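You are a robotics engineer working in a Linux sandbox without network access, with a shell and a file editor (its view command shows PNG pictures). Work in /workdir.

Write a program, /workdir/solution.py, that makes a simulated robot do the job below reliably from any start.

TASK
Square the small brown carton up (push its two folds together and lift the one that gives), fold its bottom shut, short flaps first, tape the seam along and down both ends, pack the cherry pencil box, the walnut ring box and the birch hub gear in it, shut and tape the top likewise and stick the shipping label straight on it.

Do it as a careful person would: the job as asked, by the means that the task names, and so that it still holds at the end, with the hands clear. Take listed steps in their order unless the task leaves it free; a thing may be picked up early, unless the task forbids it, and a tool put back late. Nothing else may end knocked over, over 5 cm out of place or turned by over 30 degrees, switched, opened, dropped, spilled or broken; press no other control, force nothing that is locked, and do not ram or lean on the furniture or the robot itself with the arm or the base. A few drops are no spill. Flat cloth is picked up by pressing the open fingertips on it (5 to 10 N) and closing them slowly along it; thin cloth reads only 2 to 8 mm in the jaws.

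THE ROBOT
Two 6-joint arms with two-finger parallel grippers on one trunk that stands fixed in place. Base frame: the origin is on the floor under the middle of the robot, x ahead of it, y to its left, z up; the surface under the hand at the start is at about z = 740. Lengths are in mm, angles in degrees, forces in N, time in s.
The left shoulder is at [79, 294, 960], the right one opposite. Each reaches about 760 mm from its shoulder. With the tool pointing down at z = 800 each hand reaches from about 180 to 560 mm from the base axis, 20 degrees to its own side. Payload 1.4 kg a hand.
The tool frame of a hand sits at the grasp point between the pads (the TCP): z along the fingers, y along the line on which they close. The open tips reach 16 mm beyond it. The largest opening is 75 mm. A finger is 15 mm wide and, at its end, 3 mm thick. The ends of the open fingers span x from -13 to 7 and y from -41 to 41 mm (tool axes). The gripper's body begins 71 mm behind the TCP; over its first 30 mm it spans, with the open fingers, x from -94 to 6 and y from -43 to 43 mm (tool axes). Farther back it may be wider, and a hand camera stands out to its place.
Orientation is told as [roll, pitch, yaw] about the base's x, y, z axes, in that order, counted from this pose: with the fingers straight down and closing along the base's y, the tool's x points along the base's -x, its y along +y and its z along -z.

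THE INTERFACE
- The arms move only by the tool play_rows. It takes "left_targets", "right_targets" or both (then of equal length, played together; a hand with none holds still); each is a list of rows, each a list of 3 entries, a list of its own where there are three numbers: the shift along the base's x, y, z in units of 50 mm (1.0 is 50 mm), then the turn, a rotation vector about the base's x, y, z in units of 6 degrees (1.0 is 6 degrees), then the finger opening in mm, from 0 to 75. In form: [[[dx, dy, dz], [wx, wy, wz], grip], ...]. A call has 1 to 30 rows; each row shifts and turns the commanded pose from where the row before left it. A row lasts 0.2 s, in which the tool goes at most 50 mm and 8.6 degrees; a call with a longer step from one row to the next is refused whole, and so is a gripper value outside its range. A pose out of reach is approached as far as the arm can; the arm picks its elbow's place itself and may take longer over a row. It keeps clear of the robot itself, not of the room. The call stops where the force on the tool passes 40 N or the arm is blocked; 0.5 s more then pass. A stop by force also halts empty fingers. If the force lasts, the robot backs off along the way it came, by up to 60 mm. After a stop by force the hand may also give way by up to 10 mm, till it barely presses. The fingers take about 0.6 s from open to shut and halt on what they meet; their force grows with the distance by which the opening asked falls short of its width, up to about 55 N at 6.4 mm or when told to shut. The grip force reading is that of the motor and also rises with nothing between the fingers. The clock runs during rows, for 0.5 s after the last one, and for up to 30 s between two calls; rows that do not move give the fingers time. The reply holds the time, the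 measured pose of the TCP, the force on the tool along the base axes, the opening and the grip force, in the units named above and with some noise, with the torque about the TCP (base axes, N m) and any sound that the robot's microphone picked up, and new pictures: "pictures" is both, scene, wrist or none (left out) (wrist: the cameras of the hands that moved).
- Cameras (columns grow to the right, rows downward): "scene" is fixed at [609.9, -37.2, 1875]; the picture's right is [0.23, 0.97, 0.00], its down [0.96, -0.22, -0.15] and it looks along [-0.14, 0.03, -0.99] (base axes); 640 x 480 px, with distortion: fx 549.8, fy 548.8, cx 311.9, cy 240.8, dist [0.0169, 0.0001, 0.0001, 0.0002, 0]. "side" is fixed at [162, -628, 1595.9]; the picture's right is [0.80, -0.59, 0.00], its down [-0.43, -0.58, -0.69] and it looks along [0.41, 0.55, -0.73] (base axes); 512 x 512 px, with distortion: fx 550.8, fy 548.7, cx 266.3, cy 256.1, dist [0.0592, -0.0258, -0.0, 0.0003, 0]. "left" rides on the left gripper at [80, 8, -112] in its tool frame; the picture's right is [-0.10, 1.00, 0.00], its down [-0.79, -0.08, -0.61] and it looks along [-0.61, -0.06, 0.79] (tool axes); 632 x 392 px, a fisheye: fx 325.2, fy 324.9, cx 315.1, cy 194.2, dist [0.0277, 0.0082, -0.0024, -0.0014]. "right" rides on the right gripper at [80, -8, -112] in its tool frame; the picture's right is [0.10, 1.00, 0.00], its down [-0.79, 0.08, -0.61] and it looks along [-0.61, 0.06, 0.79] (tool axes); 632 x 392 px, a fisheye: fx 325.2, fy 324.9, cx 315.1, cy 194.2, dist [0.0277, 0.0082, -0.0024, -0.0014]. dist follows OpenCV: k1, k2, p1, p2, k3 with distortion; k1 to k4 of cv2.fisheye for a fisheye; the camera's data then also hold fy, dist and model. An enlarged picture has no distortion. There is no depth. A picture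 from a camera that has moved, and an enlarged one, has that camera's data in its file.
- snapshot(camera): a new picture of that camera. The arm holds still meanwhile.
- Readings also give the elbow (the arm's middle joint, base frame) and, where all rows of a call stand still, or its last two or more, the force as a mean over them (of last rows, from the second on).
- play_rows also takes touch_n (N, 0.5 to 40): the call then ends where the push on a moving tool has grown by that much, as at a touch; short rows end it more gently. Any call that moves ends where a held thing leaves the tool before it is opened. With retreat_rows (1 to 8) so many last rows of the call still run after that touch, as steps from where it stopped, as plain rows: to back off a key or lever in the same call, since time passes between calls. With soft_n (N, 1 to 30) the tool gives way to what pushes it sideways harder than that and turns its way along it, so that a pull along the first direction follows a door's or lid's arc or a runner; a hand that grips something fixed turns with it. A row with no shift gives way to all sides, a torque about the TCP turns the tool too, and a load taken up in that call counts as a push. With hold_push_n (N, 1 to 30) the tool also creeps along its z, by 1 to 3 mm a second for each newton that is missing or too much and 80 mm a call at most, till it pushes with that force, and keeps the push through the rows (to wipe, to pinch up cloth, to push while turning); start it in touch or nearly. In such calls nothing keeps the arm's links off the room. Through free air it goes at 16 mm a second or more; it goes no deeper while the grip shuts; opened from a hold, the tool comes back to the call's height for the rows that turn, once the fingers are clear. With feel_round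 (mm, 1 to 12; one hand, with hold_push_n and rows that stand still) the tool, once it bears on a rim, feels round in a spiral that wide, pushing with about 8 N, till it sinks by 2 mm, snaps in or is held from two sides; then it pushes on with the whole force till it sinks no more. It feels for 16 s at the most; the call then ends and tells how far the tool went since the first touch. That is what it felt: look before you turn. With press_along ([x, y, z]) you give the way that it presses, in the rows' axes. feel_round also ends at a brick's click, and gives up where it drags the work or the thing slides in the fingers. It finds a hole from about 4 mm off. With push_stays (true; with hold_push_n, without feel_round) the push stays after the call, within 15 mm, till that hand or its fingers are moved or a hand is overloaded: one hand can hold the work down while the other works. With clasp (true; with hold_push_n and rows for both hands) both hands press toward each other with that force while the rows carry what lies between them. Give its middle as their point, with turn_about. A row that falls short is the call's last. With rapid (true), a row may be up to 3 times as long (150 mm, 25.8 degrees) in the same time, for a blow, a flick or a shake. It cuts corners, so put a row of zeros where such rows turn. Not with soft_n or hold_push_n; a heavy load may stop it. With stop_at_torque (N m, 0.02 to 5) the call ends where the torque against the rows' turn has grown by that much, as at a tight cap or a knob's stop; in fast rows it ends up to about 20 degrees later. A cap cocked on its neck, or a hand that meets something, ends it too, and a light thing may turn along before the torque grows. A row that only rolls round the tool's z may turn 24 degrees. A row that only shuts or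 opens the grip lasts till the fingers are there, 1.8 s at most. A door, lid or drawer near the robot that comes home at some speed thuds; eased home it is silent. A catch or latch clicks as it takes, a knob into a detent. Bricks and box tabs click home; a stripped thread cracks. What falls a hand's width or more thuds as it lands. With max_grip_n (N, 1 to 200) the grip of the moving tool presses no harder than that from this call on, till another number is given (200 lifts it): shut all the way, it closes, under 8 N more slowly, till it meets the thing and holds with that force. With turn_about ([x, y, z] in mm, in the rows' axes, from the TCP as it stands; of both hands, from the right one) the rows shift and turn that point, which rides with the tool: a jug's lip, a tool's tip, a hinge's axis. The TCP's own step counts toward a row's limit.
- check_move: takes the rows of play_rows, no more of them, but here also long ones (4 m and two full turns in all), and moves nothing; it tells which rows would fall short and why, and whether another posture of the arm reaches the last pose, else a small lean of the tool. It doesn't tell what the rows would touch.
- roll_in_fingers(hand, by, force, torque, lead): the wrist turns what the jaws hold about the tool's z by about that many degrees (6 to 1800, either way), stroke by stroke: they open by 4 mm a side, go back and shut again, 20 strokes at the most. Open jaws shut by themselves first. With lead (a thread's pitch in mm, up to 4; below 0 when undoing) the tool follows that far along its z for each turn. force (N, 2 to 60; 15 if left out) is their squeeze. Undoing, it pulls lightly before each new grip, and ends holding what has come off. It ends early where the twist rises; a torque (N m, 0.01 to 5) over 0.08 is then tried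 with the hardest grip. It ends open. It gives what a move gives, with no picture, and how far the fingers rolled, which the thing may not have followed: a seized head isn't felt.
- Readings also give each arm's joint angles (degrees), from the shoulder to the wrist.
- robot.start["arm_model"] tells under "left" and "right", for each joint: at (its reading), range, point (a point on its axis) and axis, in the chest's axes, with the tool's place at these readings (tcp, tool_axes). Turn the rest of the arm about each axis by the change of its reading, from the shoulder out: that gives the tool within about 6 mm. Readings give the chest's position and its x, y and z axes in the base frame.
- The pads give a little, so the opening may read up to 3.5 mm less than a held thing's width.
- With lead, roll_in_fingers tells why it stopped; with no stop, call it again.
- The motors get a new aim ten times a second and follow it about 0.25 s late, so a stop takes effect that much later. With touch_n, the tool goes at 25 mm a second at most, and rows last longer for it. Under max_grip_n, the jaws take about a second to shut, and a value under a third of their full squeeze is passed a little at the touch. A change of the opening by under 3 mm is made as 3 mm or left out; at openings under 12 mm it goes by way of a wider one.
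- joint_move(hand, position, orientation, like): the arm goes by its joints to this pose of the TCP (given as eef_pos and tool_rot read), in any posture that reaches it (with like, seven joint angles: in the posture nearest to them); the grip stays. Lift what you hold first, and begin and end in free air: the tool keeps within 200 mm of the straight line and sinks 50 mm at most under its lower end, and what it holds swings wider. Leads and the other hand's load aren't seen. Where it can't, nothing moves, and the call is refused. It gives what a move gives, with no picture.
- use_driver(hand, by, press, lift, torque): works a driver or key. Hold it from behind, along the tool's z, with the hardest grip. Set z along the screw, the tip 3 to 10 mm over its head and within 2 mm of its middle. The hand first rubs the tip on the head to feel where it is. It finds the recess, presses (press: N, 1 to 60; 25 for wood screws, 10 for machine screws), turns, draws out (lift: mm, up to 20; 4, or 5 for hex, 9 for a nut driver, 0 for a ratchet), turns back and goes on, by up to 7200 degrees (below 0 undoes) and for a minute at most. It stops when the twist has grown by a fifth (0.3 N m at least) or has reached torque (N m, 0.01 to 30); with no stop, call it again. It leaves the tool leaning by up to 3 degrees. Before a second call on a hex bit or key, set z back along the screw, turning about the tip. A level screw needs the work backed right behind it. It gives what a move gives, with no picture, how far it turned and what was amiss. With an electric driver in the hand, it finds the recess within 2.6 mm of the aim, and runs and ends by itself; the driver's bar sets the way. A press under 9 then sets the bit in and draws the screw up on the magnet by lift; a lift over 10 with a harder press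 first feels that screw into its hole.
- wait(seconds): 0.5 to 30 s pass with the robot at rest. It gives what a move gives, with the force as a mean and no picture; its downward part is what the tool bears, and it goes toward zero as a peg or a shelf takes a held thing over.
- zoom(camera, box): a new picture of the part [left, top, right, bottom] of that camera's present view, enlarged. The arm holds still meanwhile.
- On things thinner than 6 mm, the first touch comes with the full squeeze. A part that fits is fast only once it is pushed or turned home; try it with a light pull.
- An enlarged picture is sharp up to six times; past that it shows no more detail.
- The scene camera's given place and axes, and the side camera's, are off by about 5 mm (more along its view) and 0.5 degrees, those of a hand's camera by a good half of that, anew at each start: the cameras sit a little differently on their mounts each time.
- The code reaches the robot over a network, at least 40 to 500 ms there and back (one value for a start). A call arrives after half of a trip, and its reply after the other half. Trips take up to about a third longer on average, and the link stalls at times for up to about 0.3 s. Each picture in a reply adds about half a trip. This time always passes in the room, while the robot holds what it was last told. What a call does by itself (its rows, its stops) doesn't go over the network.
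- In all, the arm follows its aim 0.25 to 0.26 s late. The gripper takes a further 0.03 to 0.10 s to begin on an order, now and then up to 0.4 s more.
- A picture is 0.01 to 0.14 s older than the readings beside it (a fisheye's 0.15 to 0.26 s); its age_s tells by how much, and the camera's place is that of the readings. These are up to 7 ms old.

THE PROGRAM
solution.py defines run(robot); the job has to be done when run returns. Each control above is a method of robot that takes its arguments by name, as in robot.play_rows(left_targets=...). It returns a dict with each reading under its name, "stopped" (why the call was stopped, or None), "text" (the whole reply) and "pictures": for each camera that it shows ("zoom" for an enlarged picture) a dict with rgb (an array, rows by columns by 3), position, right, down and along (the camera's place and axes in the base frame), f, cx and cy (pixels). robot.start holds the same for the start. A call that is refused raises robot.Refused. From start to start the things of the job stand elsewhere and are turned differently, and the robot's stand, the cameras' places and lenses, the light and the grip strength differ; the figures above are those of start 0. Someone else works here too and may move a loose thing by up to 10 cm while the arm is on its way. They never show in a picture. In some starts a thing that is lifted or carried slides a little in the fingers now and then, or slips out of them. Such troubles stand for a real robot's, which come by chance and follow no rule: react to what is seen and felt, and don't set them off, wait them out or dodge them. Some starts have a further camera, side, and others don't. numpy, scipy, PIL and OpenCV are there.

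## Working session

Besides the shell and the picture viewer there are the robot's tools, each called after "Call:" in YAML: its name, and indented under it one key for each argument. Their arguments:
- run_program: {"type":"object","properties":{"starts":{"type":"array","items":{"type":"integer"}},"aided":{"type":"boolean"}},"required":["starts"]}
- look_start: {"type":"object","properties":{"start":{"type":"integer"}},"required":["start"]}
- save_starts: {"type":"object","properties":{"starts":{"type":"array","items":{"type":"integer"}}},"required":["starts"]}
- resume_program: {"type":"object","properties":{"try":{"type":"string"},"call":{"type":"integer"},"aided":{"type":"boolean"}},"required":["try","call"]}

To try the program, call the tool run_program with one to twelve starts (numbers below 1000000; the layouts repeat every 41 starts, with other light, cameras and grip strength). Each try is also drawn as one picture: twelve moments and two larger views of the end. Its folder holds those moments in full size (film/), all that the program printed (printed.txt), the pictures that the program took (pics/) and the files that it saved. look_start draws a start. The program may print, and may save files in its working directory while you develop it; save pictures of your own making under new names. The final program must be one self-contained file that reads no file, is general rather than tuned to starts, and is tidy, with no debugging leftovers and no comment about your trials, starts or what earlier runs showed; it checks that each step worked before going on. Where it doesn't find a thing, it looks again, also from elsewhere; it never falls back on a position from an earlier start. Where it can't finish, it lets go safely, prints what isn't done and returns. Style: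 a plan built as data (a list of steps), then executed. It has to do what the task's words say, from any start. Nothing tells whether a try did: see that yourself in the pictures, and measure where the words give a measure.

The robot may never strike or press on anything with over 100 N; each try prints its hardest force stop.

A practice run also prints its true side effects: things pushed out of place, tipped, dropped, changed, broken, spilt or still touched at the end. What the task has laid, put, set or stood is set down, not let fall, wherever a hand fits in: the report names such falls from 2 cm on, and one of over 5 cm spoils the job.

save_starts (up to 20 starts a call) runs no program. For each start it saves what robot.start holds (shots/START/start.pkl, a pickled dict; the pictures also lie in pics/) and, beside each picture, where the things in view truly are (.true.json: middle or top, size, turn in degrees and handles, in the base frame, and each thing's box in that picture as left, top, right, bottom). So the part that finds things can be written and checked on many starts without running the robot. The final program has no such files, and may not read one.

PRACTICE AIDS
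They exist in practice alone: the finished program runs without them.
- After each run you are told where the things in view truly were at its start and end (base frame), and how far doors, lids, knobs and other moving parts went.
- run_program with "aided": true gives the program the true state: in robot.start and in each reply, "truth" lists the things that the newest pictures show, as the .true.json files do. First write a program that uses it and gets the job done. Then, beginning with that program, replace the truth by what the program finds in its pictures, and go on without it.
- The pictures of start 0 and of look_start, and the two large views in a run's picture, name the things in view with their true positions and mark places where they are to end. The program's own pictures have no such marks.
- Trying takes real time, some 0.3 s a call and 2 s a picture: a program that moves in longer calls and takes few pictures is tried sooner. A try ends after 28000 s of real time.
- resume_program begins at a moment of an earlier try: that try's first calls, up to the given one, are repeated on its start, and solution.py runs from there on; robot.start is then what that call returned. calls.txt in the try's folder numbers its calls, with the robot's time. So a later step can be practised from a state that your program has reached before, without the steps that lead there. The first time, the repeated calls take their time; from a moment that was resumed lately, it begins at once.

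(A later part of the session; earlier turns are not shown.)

```bash
cd /workdir; wc -l src/*.py; cat dev/x.sh; cat dev/e.py; ls runs | tail -15
```

```text
   179 src/a_geom.py
    50 src/a_solid.py
   288 src/b_rig.py
   337 src/c_view.py
    62 src/d_box.py
    55 src/d_things.py
   267 src/e_job.py
    81 src/e_survey.py
   162 src/f_form.py
   191 src/g_flaps.py
   173 src/h_tape.py
    79 src/i_turn.py
    93 src/j_pack.py
   108 src/k_label.py
   111 src/m_plan.py
  2236 total
#!/bin/bash
cd /workdir; cat src/[a-z]_*.py dev/harness.py dev/e.py > solution.py; python3 -m py_compile solution.py
def exp(robot):
    drive(robot)
094_start50
095_start53
096_start53
097_start44
097_start46
097_start49
097_start51
097_start55
097_start58
097_start61
097_start64
097_start69
097_start72
097_start77
097_start79
```

```bash
cd /workdir; cat src/k_label.py; cat src/m_plan.py
```

```text
# ----------------------------------------------------------------------------- the label

def on_label(middle, yaw, along, up, pitch, swing, side):
    """The fingers on a label's end. It lies along the heading yaw, and slopes down from them by the pitch."""
    ahead, across = cos(pitch) * heading(yaw) - sin(pitch) * Z, heading(yaw + 90)
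    return At(middle + along * heading(yaw) + up * Z,
              aim(cos(swing) * ahead + sin(swing) * across, side * (cos(swing) * across - sin(swing) * ahead)), None, STILL)


def peeling(place, pitch, *hold):
    """The way to the label's free end on the feeder, and from there up with it."""
    def at(along, up, steeper):
        return on_label(LABEL.model(place)[0].c, place[2], along, up, pitch + steeper, *hold)

    return [backed(at(-44, 25, 7), 60, 34), backed(at(-44, 0, 0), 35), at(-44, 0, 0), at(-34, 30, 7), at(-18, 65, 17), at(-18, 130, 17)]


def laying(box, across, turned, pitch, *hold):
    """The way down with the hanging label: its far end lands first and stays, the rest follows. Then the way out."""
    def at(along, up):
        return on_label(box.at(0, across, BOARD / 2), box.yaw + turned, along, up, pitch, *hold)

    lands, ends = 100 * sin(pitch + 13), 25 * sin(pitch) - 4
    heights = 150, lands + 15, lands - 5, (lands + ends) / 2, ends + 10, ends
    return [at(57 - np.sqrt(100 ** 2 - min(up, lands) ** 2), up) for up in heights] + [at(-75, ends + 4), at(-90, 70)]


def ways_with_label(job):
    """The easiest way to hold the label that serves both to take it and to lay it."""
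    def best(path, blocks, options):
        return max((min(job.ease(RIGHT, path(*option), 30, blocks), 8) - 0.1 * abs(option[-3] - 26), option) for option in options)

    ways = []
    for hold in itertools.product(range(-40, 41, 10), (-1, 1)):
        taking = best(lambda *o: peeling(job.places[LABEL], *o), job.blocks(LABEL), [(pitch, *hold) for pitch in (7, 14, 21, 28, 35, 42)])
        setting = best(lambda *o: laying(job.box, *o), job.things() + job.walls(),
                       [(*where, pitch, *hold) for where in itertools.product((-35, 35), (0, 180)) for pitch in (23, 30, 37, 44)])
        ways.append((min(taking[0], setting[0]) - abs(hold[0]) / 30, taking[1], setting[1]))
    if max(ways)[0] < -12:
        raise Fault('the label is out of reach')
    return max(ways)[1:]


def take_label(job):
    """Pinches the label's free end and peels it off; it is too thin to feel, so the feeder must be seen empty."""
    job.find_box(free=HANDS, shear=2)
    taking, job.setting = ways_with_label(job)
    job.go(right=peeling(job.places[LABEL], *taking)[0])
    for k, speed in ((1, 15), (2, 6)):
        job.move(speed, right=peeling(job.find(LABEL, RIGHT), *taking)[k])
        job.rig.settle(RIGHT)
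    feeder = job.places[LABEL]
    path = peeling(feeder, *taking)
    job.move(rows=5, right=At(grip=0))
    job.move(6, right=path[3:5])
    job.move(15, right=path[5])
    job.rig.show('label', [RIGHT]); job.rig.seen(); job.rig.dlook(RIGHT, 0, 0, 'label')
    pitch, swing, side = taking
    job.right.cargo = np.array([(*(TIP + out * vec(-side * sin(swing), 0, cos(swing))), 42) for out in (25, 65)])
    job.go(right=laying(job.box, *job.setting)[0])
    seen = job.fit_thing([job.eyes.look(around=LABEL.model(feeder)[0].c, size=350)], LABEL, 0.7)
    found, job.places[LABEL] = job.places[LABEL], feeder
    if seen and norm(found - feeder) < 20:
        raise Fault('the fingers missed the label')


def lay_label(job):
    job.go(right=laying(job.box, *job.setting)[0])
    path = laying(job.find_box(RIGHT, shear=2), *job.setting)
    job.move(10, right=path[1])
    job.rig.settle(RIGHT)
    job.move(5, right=path[2:6])
    job.right.cargo = None
    job.move(rows=4, right=raised(path[5], 3, 10))
    job.move(5, right=path[6])
    job.move(10, right=path[7])
    job.park(RIGHT)
    job.label = vec(*job.box.at(0, job.setting[0])[:2], job.box.yaw)


def press_label(job):
    """Finds the label on the carton and presses it on all along with two fingertips."""
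    def model(place):
        return [lying(*place, (114, 76, 0.4), job.box.at(0, 0, BOARD / 2)[2])]

    def fits(views):
        guesses = [search([view], model, [job.label + a * Z for a in range(-30, 31, 6)], grid(50, 5), paleness, 5)[1] for view in views]
        found = job.eyes.locate(views, model, guesses, (8, 8, 5), kind=paleness)
        job.label = job.label if found is None else found
        return found is not None

    def dab(along, up, force=0):
        u = heading(wrap(job.label[2], 180))
        return At(model(job.label)[0].c + along * u + up * Z, aim(tan(25) * np.cross(Z, u) - Z, -np.cross(Z, u)), 14, -force * Z)

    job.seek('label', fits, model(job.label)[0].c, 330, (), [RIGHT])
    job.go(right=dab(-38, 60))
    for along in (-38, 0, 38):
        job.move(15, right=dab(along, 20))
        job.move(5, right=dab(along, 2))
        job.move(rows=4, right=dab(along, 0, 8)); job.rig.show('dab', [RIGHT]); job.rig.seen()
        job.move(rows=3, right=dab(along, 20))
    job.move(right=dab(38, 70))
    job.park(RIGHT)
    job.seek('label', fits, model(job.label)[0].c, 330, (), [RIGHT])
    askew = wrap(job.label[2] - job.find_box(free=HANDS, shear=2).yaw, 180)
    print(f'The label is {abs(askew):.1f} degrees off straight.')

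# ----------------------------------------------------------------------------- the plan

def choose_places(job):
    """Within what the arms can reach, where to open the carton and where to shut it, clear of the things that stay."""
    def roomiest(balls, liked, xs, ys, dislike):
        places = np.array([(x, y, liked[2]) for x in xs for y in ys], float)
        return places[np.argmax(np.minimum(job.room(np.array(balls), places), 35) - norm((places - liked) * dislike))]

    fingers = [(x, y, z, r) for x in (-205, 205) for y, z, r in ((0, 15, 15), (20, 55, 25), (70, 80, 20), (50, 110, 45))]
    job.opening_place = roomiest([*FLAT_CARTON.balls, *fingers], (435, -50, -85), range(410, 436, 5), range(-100, 61, 10), (0.3, 0.05, 0))
    corners = [(x, y, z, 3) for x in (-113, 113) for y in (-78, -40, 0, 40, 78) for z in (3, 70)]
    gun = [(147, y, 54, 14) for y in (-20, 20)] + [(206, 0, 160, 60)]
    job.spot = roomiest(corners + gun, (432, -55, WORK_YAW), range(402, 443, 5), range(-75, -34, 5), (0.4, 0.4, 0))[:2]


class Step:
    """Actions that are tried again from the first if one of them fails."""

    def __init__(self, text, *actions, tries=3):
        self.text, self.actions, self.tries = text, actions, tries


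def shutting(end):
    return [Step(f'fold the {end} shut, short flaps first, and start the tape',
                 shift_box, fold_short_flaps, trap_short_flaps, fold_near_flap, hold_long_flaps, take_gun, start_tape, tries=4),
            Step(f"tape the {end}'s seam along and down both ends", tape_top, tape_left_end, cut_tape, tries=1),
            Step('lay the tape gun down', lay_gun_down),
            Step(f'see that the {end} stays shut', check_shut)]


PLAN = [Step('find the table', find_table),
        Step('find the things on it', survey),
        Step('choose the places of work', choose_places, Job.study_box),
        Step('move the goods out of the way', make_room),
        Step('open the flat carton', open_flat, tries=5),
        Step('stand it bottom up', stand_on_flaps),
        Step('square it up', square_up),
        *(Step(f'crease the {flap} short flap', partial(crease_short_flap, flap=flap)) for flap in (RIGHT, LEFT)),
        Step('turn the tape gun for the taping', turn_gun),
        *shutting('bottom'),
        Step('turn the carton over', bring_to_turning, turn_over),
        *(Step(f'pack the {thing.name}', partial(pack, thing=thing)) for thing in PACKING),
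        *shutting('top'),
        Step('put the tape gun back', return_gun),
        Step('take the label off the feeder', take_label),
        Step('lay the label on the carton', lay_label),
        Step('press the label down', press_label),
        Step('draw the hands clear', lambda job: job.park(*HANDS))]

LET_GO = [dict(zip(NUMBERS[4:], angles)) for angles in            # how the flaps come to rest when the shutting is broken off
          ((24, 24, 0, 0), (55, 55, 0, 0), (88, 55, 0, 0), (88, 86, 0, 30), (88, 88, 25, 33), (88, 88, 48, 33), (88, 88, 48, 48))]


def back_off(job, hand):
    """Lets go and draws the hand clear; what it carries is put back."""
    arm = job.arms[hand]
    job.move(rows=3, **{hand: At(arm.now.p, push=STILL)})
    if job.held and job.held.hand == hand and holds_it(job, job.held):
        job.move(10, **{hand: raised(arm.goal, np.clip(TABLE + 200 - arm.goal.p[2], 20, 190))})
        put(job, job.held, job.taken[job.held.thing][-1])
    arm.point, arm.load, arm.cargo = TIP, None, None
    if job.rig.gap(hand, arm.q, arm.grip, job.loose()) < 30:
        job.move(rows=3, **{hand: At(grip=min(75, arm.width + 25 * (arm.width > 1.2)))})
        ways = [raised(backed(arm.goal, back), up) for back, up in ((60, 0), (45, 25), (25, 50), (0, 60))]
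        spare = [min(arm.leeway(at), job.rig.gap(hand, arm.joints(at), arm.grip, []) - 20, 0) for at in ways]
        job.move(15, **{hand: ways[np.argmax(spare)]})


def let_go_of_all(job):
    """Frees and parks both hands, as far as that can be done."""
    for action in (back_off, Job.park):
        for hand in (RIGHT, LEFT):
            try:
                action(job, hand)
            except Fault as fault:
                print(f'The {hand} hand is not clear: {fault}.')
    job.held = None


def look_again(job):
    for thing in job.taken:
        if thing not in job.places and thing not in job.packed:
            discover(job, thing, look_round(job, {}), {})
    if job.box and job.box.shear > 70 and job.box[RIGHT] > 10:
        job.study_box(looks=1, states=[{}, *LET_GO], shear=4, **dict.fromkeys(NUMBERS[4:], 8))
    elif job.box:
        job.find_box(free=HANDS, shear=5)


def carry_out(job, step):
    for job.attempt in range(step.tries):
        try:
            if job.attempt:
                look_again(job)
            for action in step.actions:
                action(job)
            return True
        except Fault as fault:
            print(f'Could not {step.text}: {fault}.')
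            let_go_of_all(job)
    return False


def run(robot):
    job = Job(Rig(robot))
    for done, step in enumerate(PLAN):
        if not carry_out(job, step):
            print('Not done: ' + '; '.join(step.text for step in PLAN[done:]) + '.')
            return
    print('The carton is packed, taped and labelled.')
```

```bash
cd /workdir; cat src/a_geom.py src/a_solid.py src/b_rig.py
```

```text
import copy
import itertools
import re
from functools import partial

import cv2
import numpy as np
from scipy import linalg, ndimage, optimize
from scipy.spatial.transform import Rotation

# ----------------------------------------------------------------------------- geometry

HANDS = LEFT, RIGHT = 'left', 'right'
SIDE = {LEFT: 1, RIGHT: -1}
OTHER = {LEFT: RIGHT, RIGHT: LEFT}
X, Y, Z = np.eye(3)
DOWN = np.diag([-1.0, 1.0, -1.0])
LEVEL, STILL = X + Y, np.zeros(3)
TABLE = 740.0


def vec(*x):
    return np.array(x, float)


def sin(a):
    return np.sin(np.radians(a))


def cos(a):
    return np.cos(np.radians(a))


def tan(a):
    return np.tan(np.radians(a))


def atan2(y, x):
    return np.degrees(np.arctan2(y, x))


def wrap(a, period=360):
    return (a + period / 2) % period - period / 2


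def norm(v):
    return np.linalg.norm(v, axis=-1)


def unit(v):
    return np.asarray(v, float) / norm(v)[..., None]


def turn(v):
    """Rotation matrix of a rotation vector in degrees."""
    return Rotation.from_rotvec(v, degrees=True).as_matrix()


def turn_of(R):
    return Rotation.from_matrix(R).as_rotvec(degrees=True)


def heading(yaw):
    return np.stack([cos(yaw), sin(yaw), 0 * sin(yaw)], -1)


def yaw_of(v):
    return atan2(v[1], v[0])


def aim(z, x):
    """Tool axes with the fingers along z and the camera toward x."""
    z = unit(z)
    x = unit(x - z * (x * z).sum(-1, keepdims=True))
    return np.stack([x, np.cross(z, x), z], -1)


def tool(yaw, lean=0, roll=0):
    """Fingers down, leant toward the heading yaw, then rolled about themselves."""
    return turn(yaw * Z) @ turn(-lean * Y) @ DOWN @ turn(roll * Z)


# ----------------------------------------------------------------------------- the arms

TIP = vec(-3, 0, 16)
UPPER, FORE, FORE_BEND, WRIST, HAND, OFFSET = 264.0, 252.24, 13.76, 74.0, 166.3, 44.0
LIMITS = np.array([[-148, 173], [-88, 118], [20, 175], [-88, 88], [2, 178], [-118, 118]])


def inverse(hand, p, R):
    """Joint angles for TCP poses (any leading shape); the elbow reads straight where out of reach."""
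    s = SIDE[hand]
    x, z = R[..., 0], R[..., 2]
    w = p - HAND * z - OFFSET * x - vec(60, 300 * s, 960)
    az = atan2(w[..., 1], w[..., 0])
    pitch = atan2(-z[..., 2], z[..., 0] * cos(az) + z[..., 1] * sin(az))
    out = np.hypot(w[..., 0], w[..., 1]) - 20 - WRIST * cos(pitch)
    up = w[..., 2] + WRIST * sin(pitch)
    c = (out ** 2 + up ** 2 - UPPER ** 2 - FORE ** 2) / (2 * UPPER * FORE)
    bend = np.degrees(np.arccos(np.clip(c, -1, 1)))
    q2 = atan2(out, up) - atan2(FORE * sin(bend), UPPER + FORE * cos(bend))
    q3 = bend + FORE_BEND - 50 * np.maximum(c - 1, 0)
    q5 = 90 + s * np.degrees(np.arcsin(np.clip(z[..., 1] * cos(az) - z[..., 0] * sin(az), -1, 1)))
    n = np.stack([sin(pitch) * cos(az), sin(pitch) * sin(az), cos(pitch)], -1)
    q6 = -s * atan2((x * np.cross(n, z)).sum(-1), -(x * n).sum(-1))
    return np.stack([-s * az, q2, q3, wrap(pitch - q2 - q3 + 90), q5, q6], -1)


def forward(hand, q):
    """TCP, tool axes, and a point on each joint's axis with that axis."""
    s = SIDE[hand]
    q = np.asarray(q, float)[..., None]
    q1, q2, q3, q4, q5, q6 = (q[..., k, :] for k in range(6))
    out = cos(q1) * X - s * sin(q1) * Y
    side = np.cross(Z, out)
    pitch = q2 + q3 + q4 - 90
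    link, n = cos(pitch) * out - sin(pitch) * Z, sin(pitch) * out + cos(pitch) * Z
    base = vec(60, 300 * s, 960) + 0 * out
    shoulder = base + 20 * out
    elbow = shoulder + UPPER * (sin(q2) * out + cos(q2) * Z)
    wrist = elbow + FORE * (sin(q2 + q3 - FORE_BEND) * out + cos(q2 + q3 - FORE_BEND) * Z)
    centre = wrist + WRIST * link
    z = sin(q5) * link - s * cos(q5) * side
    x = -cos(q6) * n - s * sin(q6) * np.cross(n, z)
    return (centre + HAND * z + OFFSET * x, np.stack([x, np.cross(z, x), z], -1),
            np.stack([base, shoulder, elbow, wrist, centre, centre], -2),
            np.stack([-s * Z + 0 * out, side, side, side, s * n, -s * z], -2))


def leeway(q):
    """Degrees left to the nearest joint limit."""
    return np.minimum(q - LIMITS[:, 0], LIMITS[:, 1] - q).min(-1)


def hand_balls(hand, opening):
    """Balls (x, y, z, radius) in tool axes that cover the gripper and its camera."""
    finger = [(-3, 2, 10, 6), (-8, 4, -8, 11), (-12, 7, -32, 17), (-38, 7, -45, 14),
              (-12, 9, -58, 18), (-44, 9, -60, 16), (-74, 9, -62, 13)]
    balls = [(x, s * (y + opening / 2), z, r) for x, y, z, r in finger for s in (-1, 1)]
    balls += [(x, y, -86, 17) for x in (-79, -44, -9) for y in (-28, 0, 28)]
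    balls += [(-44, 0, -118, 31), (-44, 0, -145, 33), (-44, 0, -170, 42)]
    balls += [(x, 8 * SIDE[hand], -120, r) for x, r in ((10, 8), (35, 8), (58, 8), (86, 19))]
    return np.array(balls, float)


def placed(balls, p, R):
    centres = p[..., None, :] + balls[:, :3] @ np.swapaxes(R, -1, -2)
    return np.concatenate([centres, np.broadcast_to(balls[:, 3:], centres.shape[:-1] + (1,))], -1)


def arm_balls(hand, q, opening=0):
    """Balls in the base frame that cover the hand, the wrist, the forearm and the upper arm."""
    p, R, P, axes = forward(hand, q)
    links = [(P[..., 4, :] + 68 * SIDE[hand] * axes[..., 4, :], 42), (P[..., 3, :], 48), ((P[..., 3, :] + P[..., 4, :]) / 2, 48)]
    links += [(P[..., 2, :] * (1 - t) + P[..., 3, :] * t, 34) for t in (0, .25, .5, .75)]
    links += [(P[..., 2, :] * (1 - t) + P[..., 1, :] * t, 36) for t in (.2, .4)]
    links = np.stack([np.concatenate([c, np.full(c.shape[:-1] + (1,), r)], -1) for c, r in links], -2)
    return np.concatenate([placed(hand_balls(hand, opening), p, R), links], -2)


def gap_to_box(balls, low, high, origin=np.zeros(3), axes=np.eye(3)):
    p = (balls[..., :3] - origin) @ axes
    d = np.maximum(np.asarray(low) - p, p - np.asarray(high))
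    return (norm(np.maximum(d, 0)) + np.minimum(d.max(-1), 0) - balls[..., 3]).min(-1)


def gap_between(a, b):
    d = norm(a[..., :, None, :3] - b[..., None, :, :3]) - a[..., :, None, 3] - b[..., None, :, 3]
    return d.min((-1, -2))


def gap_to_trunk(balls):
    gap = PLATFORM.gap(balls)
    for x, y, r in ((-45, 0, 30), (60, 300, 60), (60, -300, 60)):
        top = np.inf if y == 0 else 965
        d = np.hypot(np.hypot(balls[..., 0] - x, balls[..., 1] - y), np.maximum(balls[..., 2] - top, 0))
        gap = np.minimum(gap, (d - r - balls[..., 3]).min(-1))
    return gap



class Block:
    """A cuboid: its middle, its size and its axes."""

    def __init__(self, c, size, axes=np.eye(3)):
        self.c, self.half, self.axes = np.asarray(c, float), np.asarray(size, float) / 2, axes

    def points(self, local):
        """Base-frame points from coordinates that run from -1 to 1."""
        return self.c + (local * self.half) @ self.axes.T

    def corners(self):
        return self.points(np.array(list(itertools.product((-1, 1), repeat=3))))

    def gap(self, balls):
        return gap_to_box(balls, -self.half, self.half, self.c, self.axes)

    def depth(self, eye, rays):
        """How far along each ray the block begins; infinite where the ray misses it."""
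        with np.errstate(divide='ignore', invalid='ignore'):
            ends = (np.array([-self.half, self.half])[:, None] - (eye - self.c) @ self.axes) / (rays @ self.axes)
        near, far = ends.min(0).max(-1), ends.max(0).min(-1)
        return np.where((near < far) & (far > 0), near, np.inf)


def lying(x, y, yaw, size, foot=TABLE):
    return Block((x, y, foot + size[2] / 2), size, turn(yaw * Z))


def drum(c, radius, height, axes=np.eye(3), n=6):
    """An upright cylinder, as blocks that cross at its axis."""
    size = 2 * radius * vec(cos(90 / n), sin(90 / n), 0) * 1.02 + height * Z
    return [Block(c, size, axes @ turn(180 * k / n * Z)) for k in range(n)]


def set_down(blocks, x, y, yaw):
    """Blocks that are given in a thing's own axes, for that thing lying on the table."""
    axes = turn(yaw * Z)
    return [Block(vec(x, y, TABLE) + axes @ b.c, 2 * b.half, axes @ b.axes) for b in blocks]


def grid(reach, step):
    """Shifts over the table."""
    line = np.arange(-(reach // step), reach // step + 1) * step
    return np.array([(x, y, 0) for x in line for y in line], float)


PLATFORM, HEAD = Block((41.5, 0, 820), (243, 880, 60)), Block((-25, 0, 1530), (90, 190, 60))

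# ----------------------------------------------------------------------------- motion

STICTION = vec(0.33, 0.4, 0.15, 1.05, 1.0, 0.78)    # degrees by which an unloaded joint trails its command
DRAG = vec(0.1, 0.13, 0.18, 0.35, 0.2, 0.2)         # and so many more for each N m on it
SAG = vec(0, 0, -0.27, 0, 0, 0)
STIFFNESS = vec(80, 80, 80, 10, 10, 10)             # N m per radian
FLEX = vec(0.1, 0.03, 0.06, 0.35, 0.2, 0.2)         # degrees per N m that the motors do not read
LEAD, WIND = 64, 31.5                               # a command more mm ahead of a free hand, or degrees of any, counts as blocked
RATES = vec(1.6, 1.3, 1.0, 0.9, 0.9, 0.6)           # how much of the tool's speed each joint takes up


class Fault(Exception):
    """A step did not work out."""


class At:
    """A waypoint: the arm's working point at p, tool axes R, the opening, and the force and moment to exert."""

    def __init__(self, p=None, R=None, grip=None, push=None, twist=(0, 0, 0)):
        self.p, self.R, self.grip = p, R, grip
        self.push = push if push is None or len(push) == 6 else np.r_[push, twist]

    def after(self, last):
        return At(*(old if new is None else new for new, old in
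                    zip((self.p, self.R, self.grip, self.push), (last.p, last.R, last.grip, last.push))))

    def toward(self, end, t):
        return At(self.p + t * (end.p - self.p), turn(t * turn_of(end.R @ self.R.T)) @ self.R,
                  end.grip, self.push + t * (end.push - self.push))


class Arm:
    """One arm: what it reads, where it truly is, and the command that gets its soft joints to a waypoint.

    Its error holds joint offsets, passing joint offsets, a shift of its foot, a shift of its hand
    and a turn of its camera; the pictures tell what they are."""

    DOUBT = np.r_[0.6, 0.7, 0.7, 2.8, 1.8, 1.8, [0.12] * 3, [0.25] * 3, [3] * 6, [0.25] * 3]

    def __init__(self, name, reply):
        self.name, self.point, self.load, self.cargo = name, TIP, None, None
        self.error = np.zeros(21)
        self.read(reply)
        self.grip = min(75.0, self.width)
        self.resync()

    def doubt(self):
        """The error's covariance before any picture: joint offsets hardly show at a hand that points down."""
        tcp, _, origins, axes = forward(self.name, inverse(self.name, vec(400, 280 * SIDE[self.name], 800), DOWN))
        root = np.diag(self.DOUBT)
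        root[12:15, :6] = -0.85 * np.radians(np.cross(axes, tcp - origins)).T * self.DOUBT[:6]
        return root @ root.T

    def read(self, reply):
        R = Rotation.from_euler('xyz', reply[self.name + '_tool_rot'], degrees=True).as_matrix() @ DOWN
        self.reading = np.array(reply[self.name + '_eef_pos'], float), R
        self.width = reply[self.name + '_width']
        self.force = np.array(reply[self.name + '_contact_force'], float)

    def resync(self):
        """After a stop the command is where the arm stopped; since then it has sagged under its load."""
        q = inverse(self.name, *self.reading)
        own, exerted = self.torques(q, np.zeros(6))
        sag, friction = np.degrees(exerted / STIFFNESS), STICTION + DRAG * np.abs(own - exerted)
        self.lag, self.trim, self.give = np.clip(-sag, -friction, friction), np.zeros(6), FLEX * (own - exerted)
        self.sent = forward(self.name, q + sag + self.lag)[:2] if self.load else self.reading
        self.q, self.push = self.angles(), np.zeros(6)

    def angles(self, error=None):
        error = self.error if error is None else error
        return inverse(self.name, *self.reading) + error[:6] + error[6:12] + self.give

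    def pose(self, q=None, error=None):
        """The true TCP and tool axes, as the arm stands or at other joint angles."""
        error = self.error if error is None else error
        tcp, R = forward(self.name, self.angles(error) if q is None else q)[:2]
        return tcp + error[12:15] + R @ error[15:18], R

    def at(self, q, push=(0, 0, 0)):
        tcp, R = self.pose(q)
        return At(tcp + R @ self.point, R, self.grip, push)

    @property
    def now(self):
        return self.at(self.angles(), self.push)

    @property
    def goal(self):
        return self.at(self.q, self.push)

    def joints(self, at):
        return inverse(self.name, at.p - at.R @ (self.point + self.error[15:18]) - self.error[12:15], at.R)

    def leeway(self, at):
        return leeway(self.joints(at) - self.error[:6])

    def balls(self):
        balls = arm_balls(self.name, self.q, self.grip)
        return balls if self.cargo is None else np.vstack([balls, placed(self.cargo, *self.pose(self.q))])

    def torques(self, q, push):
        """What the arm's own weight puts on each joint, and what each exerts for the load and the push."""
        tcp, R, origins, axes = forward(self.name, q)

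        def moment(force, p):
            return np.cross(axes, p - origins) @ force / 1000

        own = moment(-8 * Z, tcp + R @ vec(-35, 0, -105))
        own += sum(moment(-weight * Z, origins[k]) * (np.arange(6) < k) for k, weight in ((2, 12), (3, 7), (4, 4)))
        exerted = moment(push[:3], tcp + R @ self.point) + axes @ push[3:]
        if self.load:
            exerted += moment(self.load[0] * Z, tcp + R @ self.load[1])
        return own, exerted

    def command(self, at):
        """The pose to command so that the arm arrives at this waypoint and exerts its push."""
        q = self.joints(at)
        own, exerted = self.torques(q, at.push)
        exerted /= max(1, norm(np.degrees(exerted / STIFFNESS) @ forward(self.name, q)[3]) / (WIND - 2))
        friction = STICTION + DRAG * np.abs(own - exerted)
        self.lag, self.give = np.clip(self.lag + 8 * (q - self.q), -friction, friction), FLEX * (own - exerted)
        self.q, self.grip, self.push = q, at.grip, at.push
        q = q - self.error[:6] - self.error[6:12] - self.give
        leads = SAG + np.degrees(exerted / STIFFNESS) + np.linspace(1, 0, 6)[:, None] * (self.lag + self.trim)
        tcp, R = forward(self.name, np.clip(q + leads, LIMITS[:, 0], LIMITS[:, 1]))[:2]
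        k = np.argmin(np.maximum(norm(tcp - forward(self.name, q)[0]), LEAD)) if norm(at.push[:3]) < 11 else 0
        return tcp[k], R[k]

    def believe(self, error):
        self.q = self.q + (error - self.error)[:12].reshape(2, 6).sum(0)
        self.error = error


class Rig:
    """Both arms and the cameras."""

    def __init__(self, robot):
        self.robot, self.reply, self.rested, self.heard = robot, robot.start, True, set()
        self.arms = {hand: Arm(hand, robot.start) for hand in HANDS}
        self.left, self.right = self.arms[LEFT], self.arms[RIGHT]

    def call(self, control, **arguments):
        try:
            self.reply = getattr(self.robot, control)(**arguments)
        except self.robot.Refused as refusal:
            raise Fault(f'{control} was refused: {refusal}')
        for arm in self.arms.values():
            if arm.name + '_eef_pos' in self.reply:
                arm.read(self.reply)
        self.heard.update(re.findall(r'\w+', ' '.join(re.findall('heard:(.*)', self.reply['text']))))
        return self.reply

    def rest(self):
        """Lets the arms creep to a stop."""
        if not self.rested:
            self.call('wait', seconds=0.7)
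        self.rested = True

    def move(self, speed=30, spin=6, rows=1, **legs):
        """Straight moves through waypoints, given by hand name; two hands keep step leg by leg."""
        legs = {hand: leg if isinstance(leg, list) else [leg] for hand, leg in legs.items()}
        last = {hand: self.arms[hand].goal for hand in legs}
        paths = {hand: [] for hand in legs}
        for k in range(max(map(len, legs.values()))):
            ends = {hand: (leg[k] if k < len(leg) else At()).after(last[hand]) for hand, leg in legs.items()}
            n = int(np.ceil(max(max(rows, norm(ends[hand].p - last[hand].p) / speed,
                                    norm(turn_of(ends[hand].R @ last[hand].R.T)) / spin) for hand in legs)))
            for hand in legs:
                paths[hand] += [last[hand].toward(ends[hand], (i + 1) / n) for i in range(n)]
            last = ends
        self.play(paths)

    def commands(self, paths):
        """The poses to command, row by row, beginning with the present ones."""
        poses = {hand: [self.arms[hand].sent] for hand in paths}
        for hand in paths:
            self.arms[hand].q = self.arms[hand].angles()
        for points in zip(*paths.values()):
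            steps = {hand: (poses[hand][-1], self.arms[hand].command(at)) for hand, at in zip(paths, points)}
            n = int(max(max(norm(b[0] - a[0]) / 49, norm(turn_of(b[1] @ a[1].T)) / 8.5) for a, b in steps.values())) + 1
            for hand, (a, b) in steps.items():
                poses[hand] += [(*between(a, b, (k + 1) / n), float(self.arms[hand].grip)) for k in range(n)]
        return poses

    def play(self, paths, retry=True):
        """Plays one waypoint a row. A move that is cut short is a fault, unless it was merely blocked at its very end."""
        for hand, path in paths.items():
            if min(map(self.arms[hand].leeway, path)) < -3:
                raise Fault(f'the {hand} arm cannot reach there')
        poses, self.rested = self.commands(paths), False
        goals = {hand: arm.goal for hand, arm in self.arms.items()}
        for k in range(0, len(next(iter(poses.values()))) - 1, 30):
            part = {hand: rows[k:k + 31] for hand, rows in poses.items()}
            reply = self.call('play_rows', pictures='none', **{
                hand + '_targets': [[((b[0] - a[0]) / 50).tolist(), (turn_of(b[1] @ a[1].T) / 6).tolist(), b[2]]
                                    for a, b in zip(rows, rows[1:])] for hand, rows in part.items()})
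            if reply['stopped']:
                for arm in self.arms.values():
                    arm.resync()
                if retry and 'blocked' in reply['stopped'] and all(norm(self.arms[hand].now.p - goals[hand].p) < 35 for hand in paths):
                    gentler = {hand: At(push=at.push * min(1, 14 / (norm(at.push[:3]) + 1e-6))).after(at) for hand, at in goals.items()}
                    return self.play({hand: [self.arms[hand].goal.toward(at, t) for t in (0.5, 1, 1)] for hand, at in gentler.items()}, False)
                raise Fault(f"the move was cut short: {reply['stopped']}")
            short = re.search(r'(left|right) hand out of reach.*?row (\d+).*?short by ([\d.]+) mm and ([\d.]+)', reply['text'])
            for hand, rows in part.items():
                a, b = rows[int(short[2]) - 1:][:2] if short else rows[-2:]
                missing = max(float(short[3]) / (norm(b[0] - a[0]) + 1), float(short[4]) / 9) if short and short[1] == hand else 0
                self.arms[hand].sent = between(a, b, max(1 - missing, 0))
            if short:
                for hand in paths:
                    self.arms[hand].q = self.arms[hand].angles()
                raise Fault(f'the {short[1]} arm cannot reach there')

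    def settle(self, *hands, within=2.0):
        """Works off what friction and sag have left of the last move, for hands that touch nothing."""
        for _ in range(3):
            self.rest()
            off = [self.arms[hand] for hand in hands if norm(self.arms[hand].now.p - self.arms[hand].goal.p) > within]
            for arm in off:
                short = arm.q - arm.angles()
                arm.trim = np.clip(arm.trim + np.where(short * arm.lag > 0, short, 0), -5, 5)
            if off:
                self.move(**{arm.name: At() for arm in off})

    def glide(self, spin=8, **corners):
        """Moves by the joints, through the given joint angles."""
        paths = {}
        for hand, (qs, grip) in corners.items():
            arm = self.arms[hand]
            paths[hand] = [At(grip=grip).after(arm.at(q)) for q in joint_path([arm.q, *qs], spin)]
        n = max(map(len, paths.values()))
        self.play({hand: path + path[-1:] * (n - len(path)) for hand, path in paths.items()})

    def gap(self, hand, q, opening, blocks):
        """How far the arm, and what it carries, is from everything else at these joint angles."""
        arm = self.arms[hand]
        balls = arm_balls(hand, q, opening)
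        if arm.cargo is not None:
            balls = np.concatenate([balls, placed(arm.cargo, *forward(hand, q)[:2])], -2)
        joints = forward(hand, q)[2]
        ahead = ((joints[..., 4, :] - joints[..., 0, :]) * unit(joints[..., 1, :] - joints[..., 0, :])).sum(-1)
        gaps = [(balls[..., 2] - balls[..., 3]).min(-1) - TABLE, gap_to_trunk(balls), ahead - 60,
                gap_between(balls, self.arms[OTHER[hand]].balls())] + [block.gap(balls) for block in blocks]
        return np.min(gaps, 0)

    def route(self, hand, end, opening, blocks, margin=30):
        """Joint angles to pass through, so as to reach the end with room to spare."""
        start = self.arms[hand].q
        ends = self.gap(hand, np.array([start, end]), opening, blocks)
        random = np.random.default_rng(0)
        routes = [[start, end]]
        for wide in np.linspace(0.15, 1, 400):
            hub = (start + end) / 2 + wide * (random.normal(size=6) * (25, 20, 25, 30, 25, 30) + (-10, -25, -20, 15, 0, 0))
            a, b = random.uniform(0.4, 1, 2)
            vias = [q + t * (hub - (start + end) / 2) + t * random.uniform() * ((start + end) / 2 - q)
                    for q, t in ((start, a), (end, b))]
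            routes.append([start, *np.clip(vias, LIMITS[:, 0] + 8, LIMITS[:, 1] - 8), end])
        best, spare = None, -np.inf
        for route in sorted(routes, key=lambda r: np.abs(np.diff(r, axis=0) * RATES).max(1).sum()):
            q = joint_path(route, 5)
            need = np.minimum(margin, np.minimum(ends[0] + 0.5 * np.abs((q - start) * RATES).max(1),
                                                 ends[1] + 0.5 * np.abs((q - end) * RATES).max(1)) - 3)
            left = (self.gap(hand, q, opening, blocks) - need).min()
            if left > spare:
                best, spare = route[1:], left
            if left >= 0:
                break
        if spare < -margin / 2:
            raise Fault(f'the {hand} arm finds no free way')
        return best

    def travel(self, hand, to, blocks=(), spin=8):
        """Through free air to a waypoint, or to joint angles."""
        arm = self.arms[hand]
        end, grip = (arm.joints(to), arm.grip if to.grip is None else to.grip) if isinstance(to, At) else (to, arm.grip)
        self.eyes.forget(hand)
        arm.trim = np.zeros(6)
        self.glide(spin, **{hand: (self.route(hand, end, max(grip, arm.grip), blocks), grip)})


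def between(a, b, t):
    return a[0] + t * (b[0] - a[0]), turn(t * turn_of(b[1] @ a[1].T)) @ a[1]


def joint_path(corners, step):
    return np.vstack([np.linspace(a, b, int(np.abs((b - a) * RATES).max() / step) + 2)[1:]
                      for a, b in zip(corners, corners[1:])])
```

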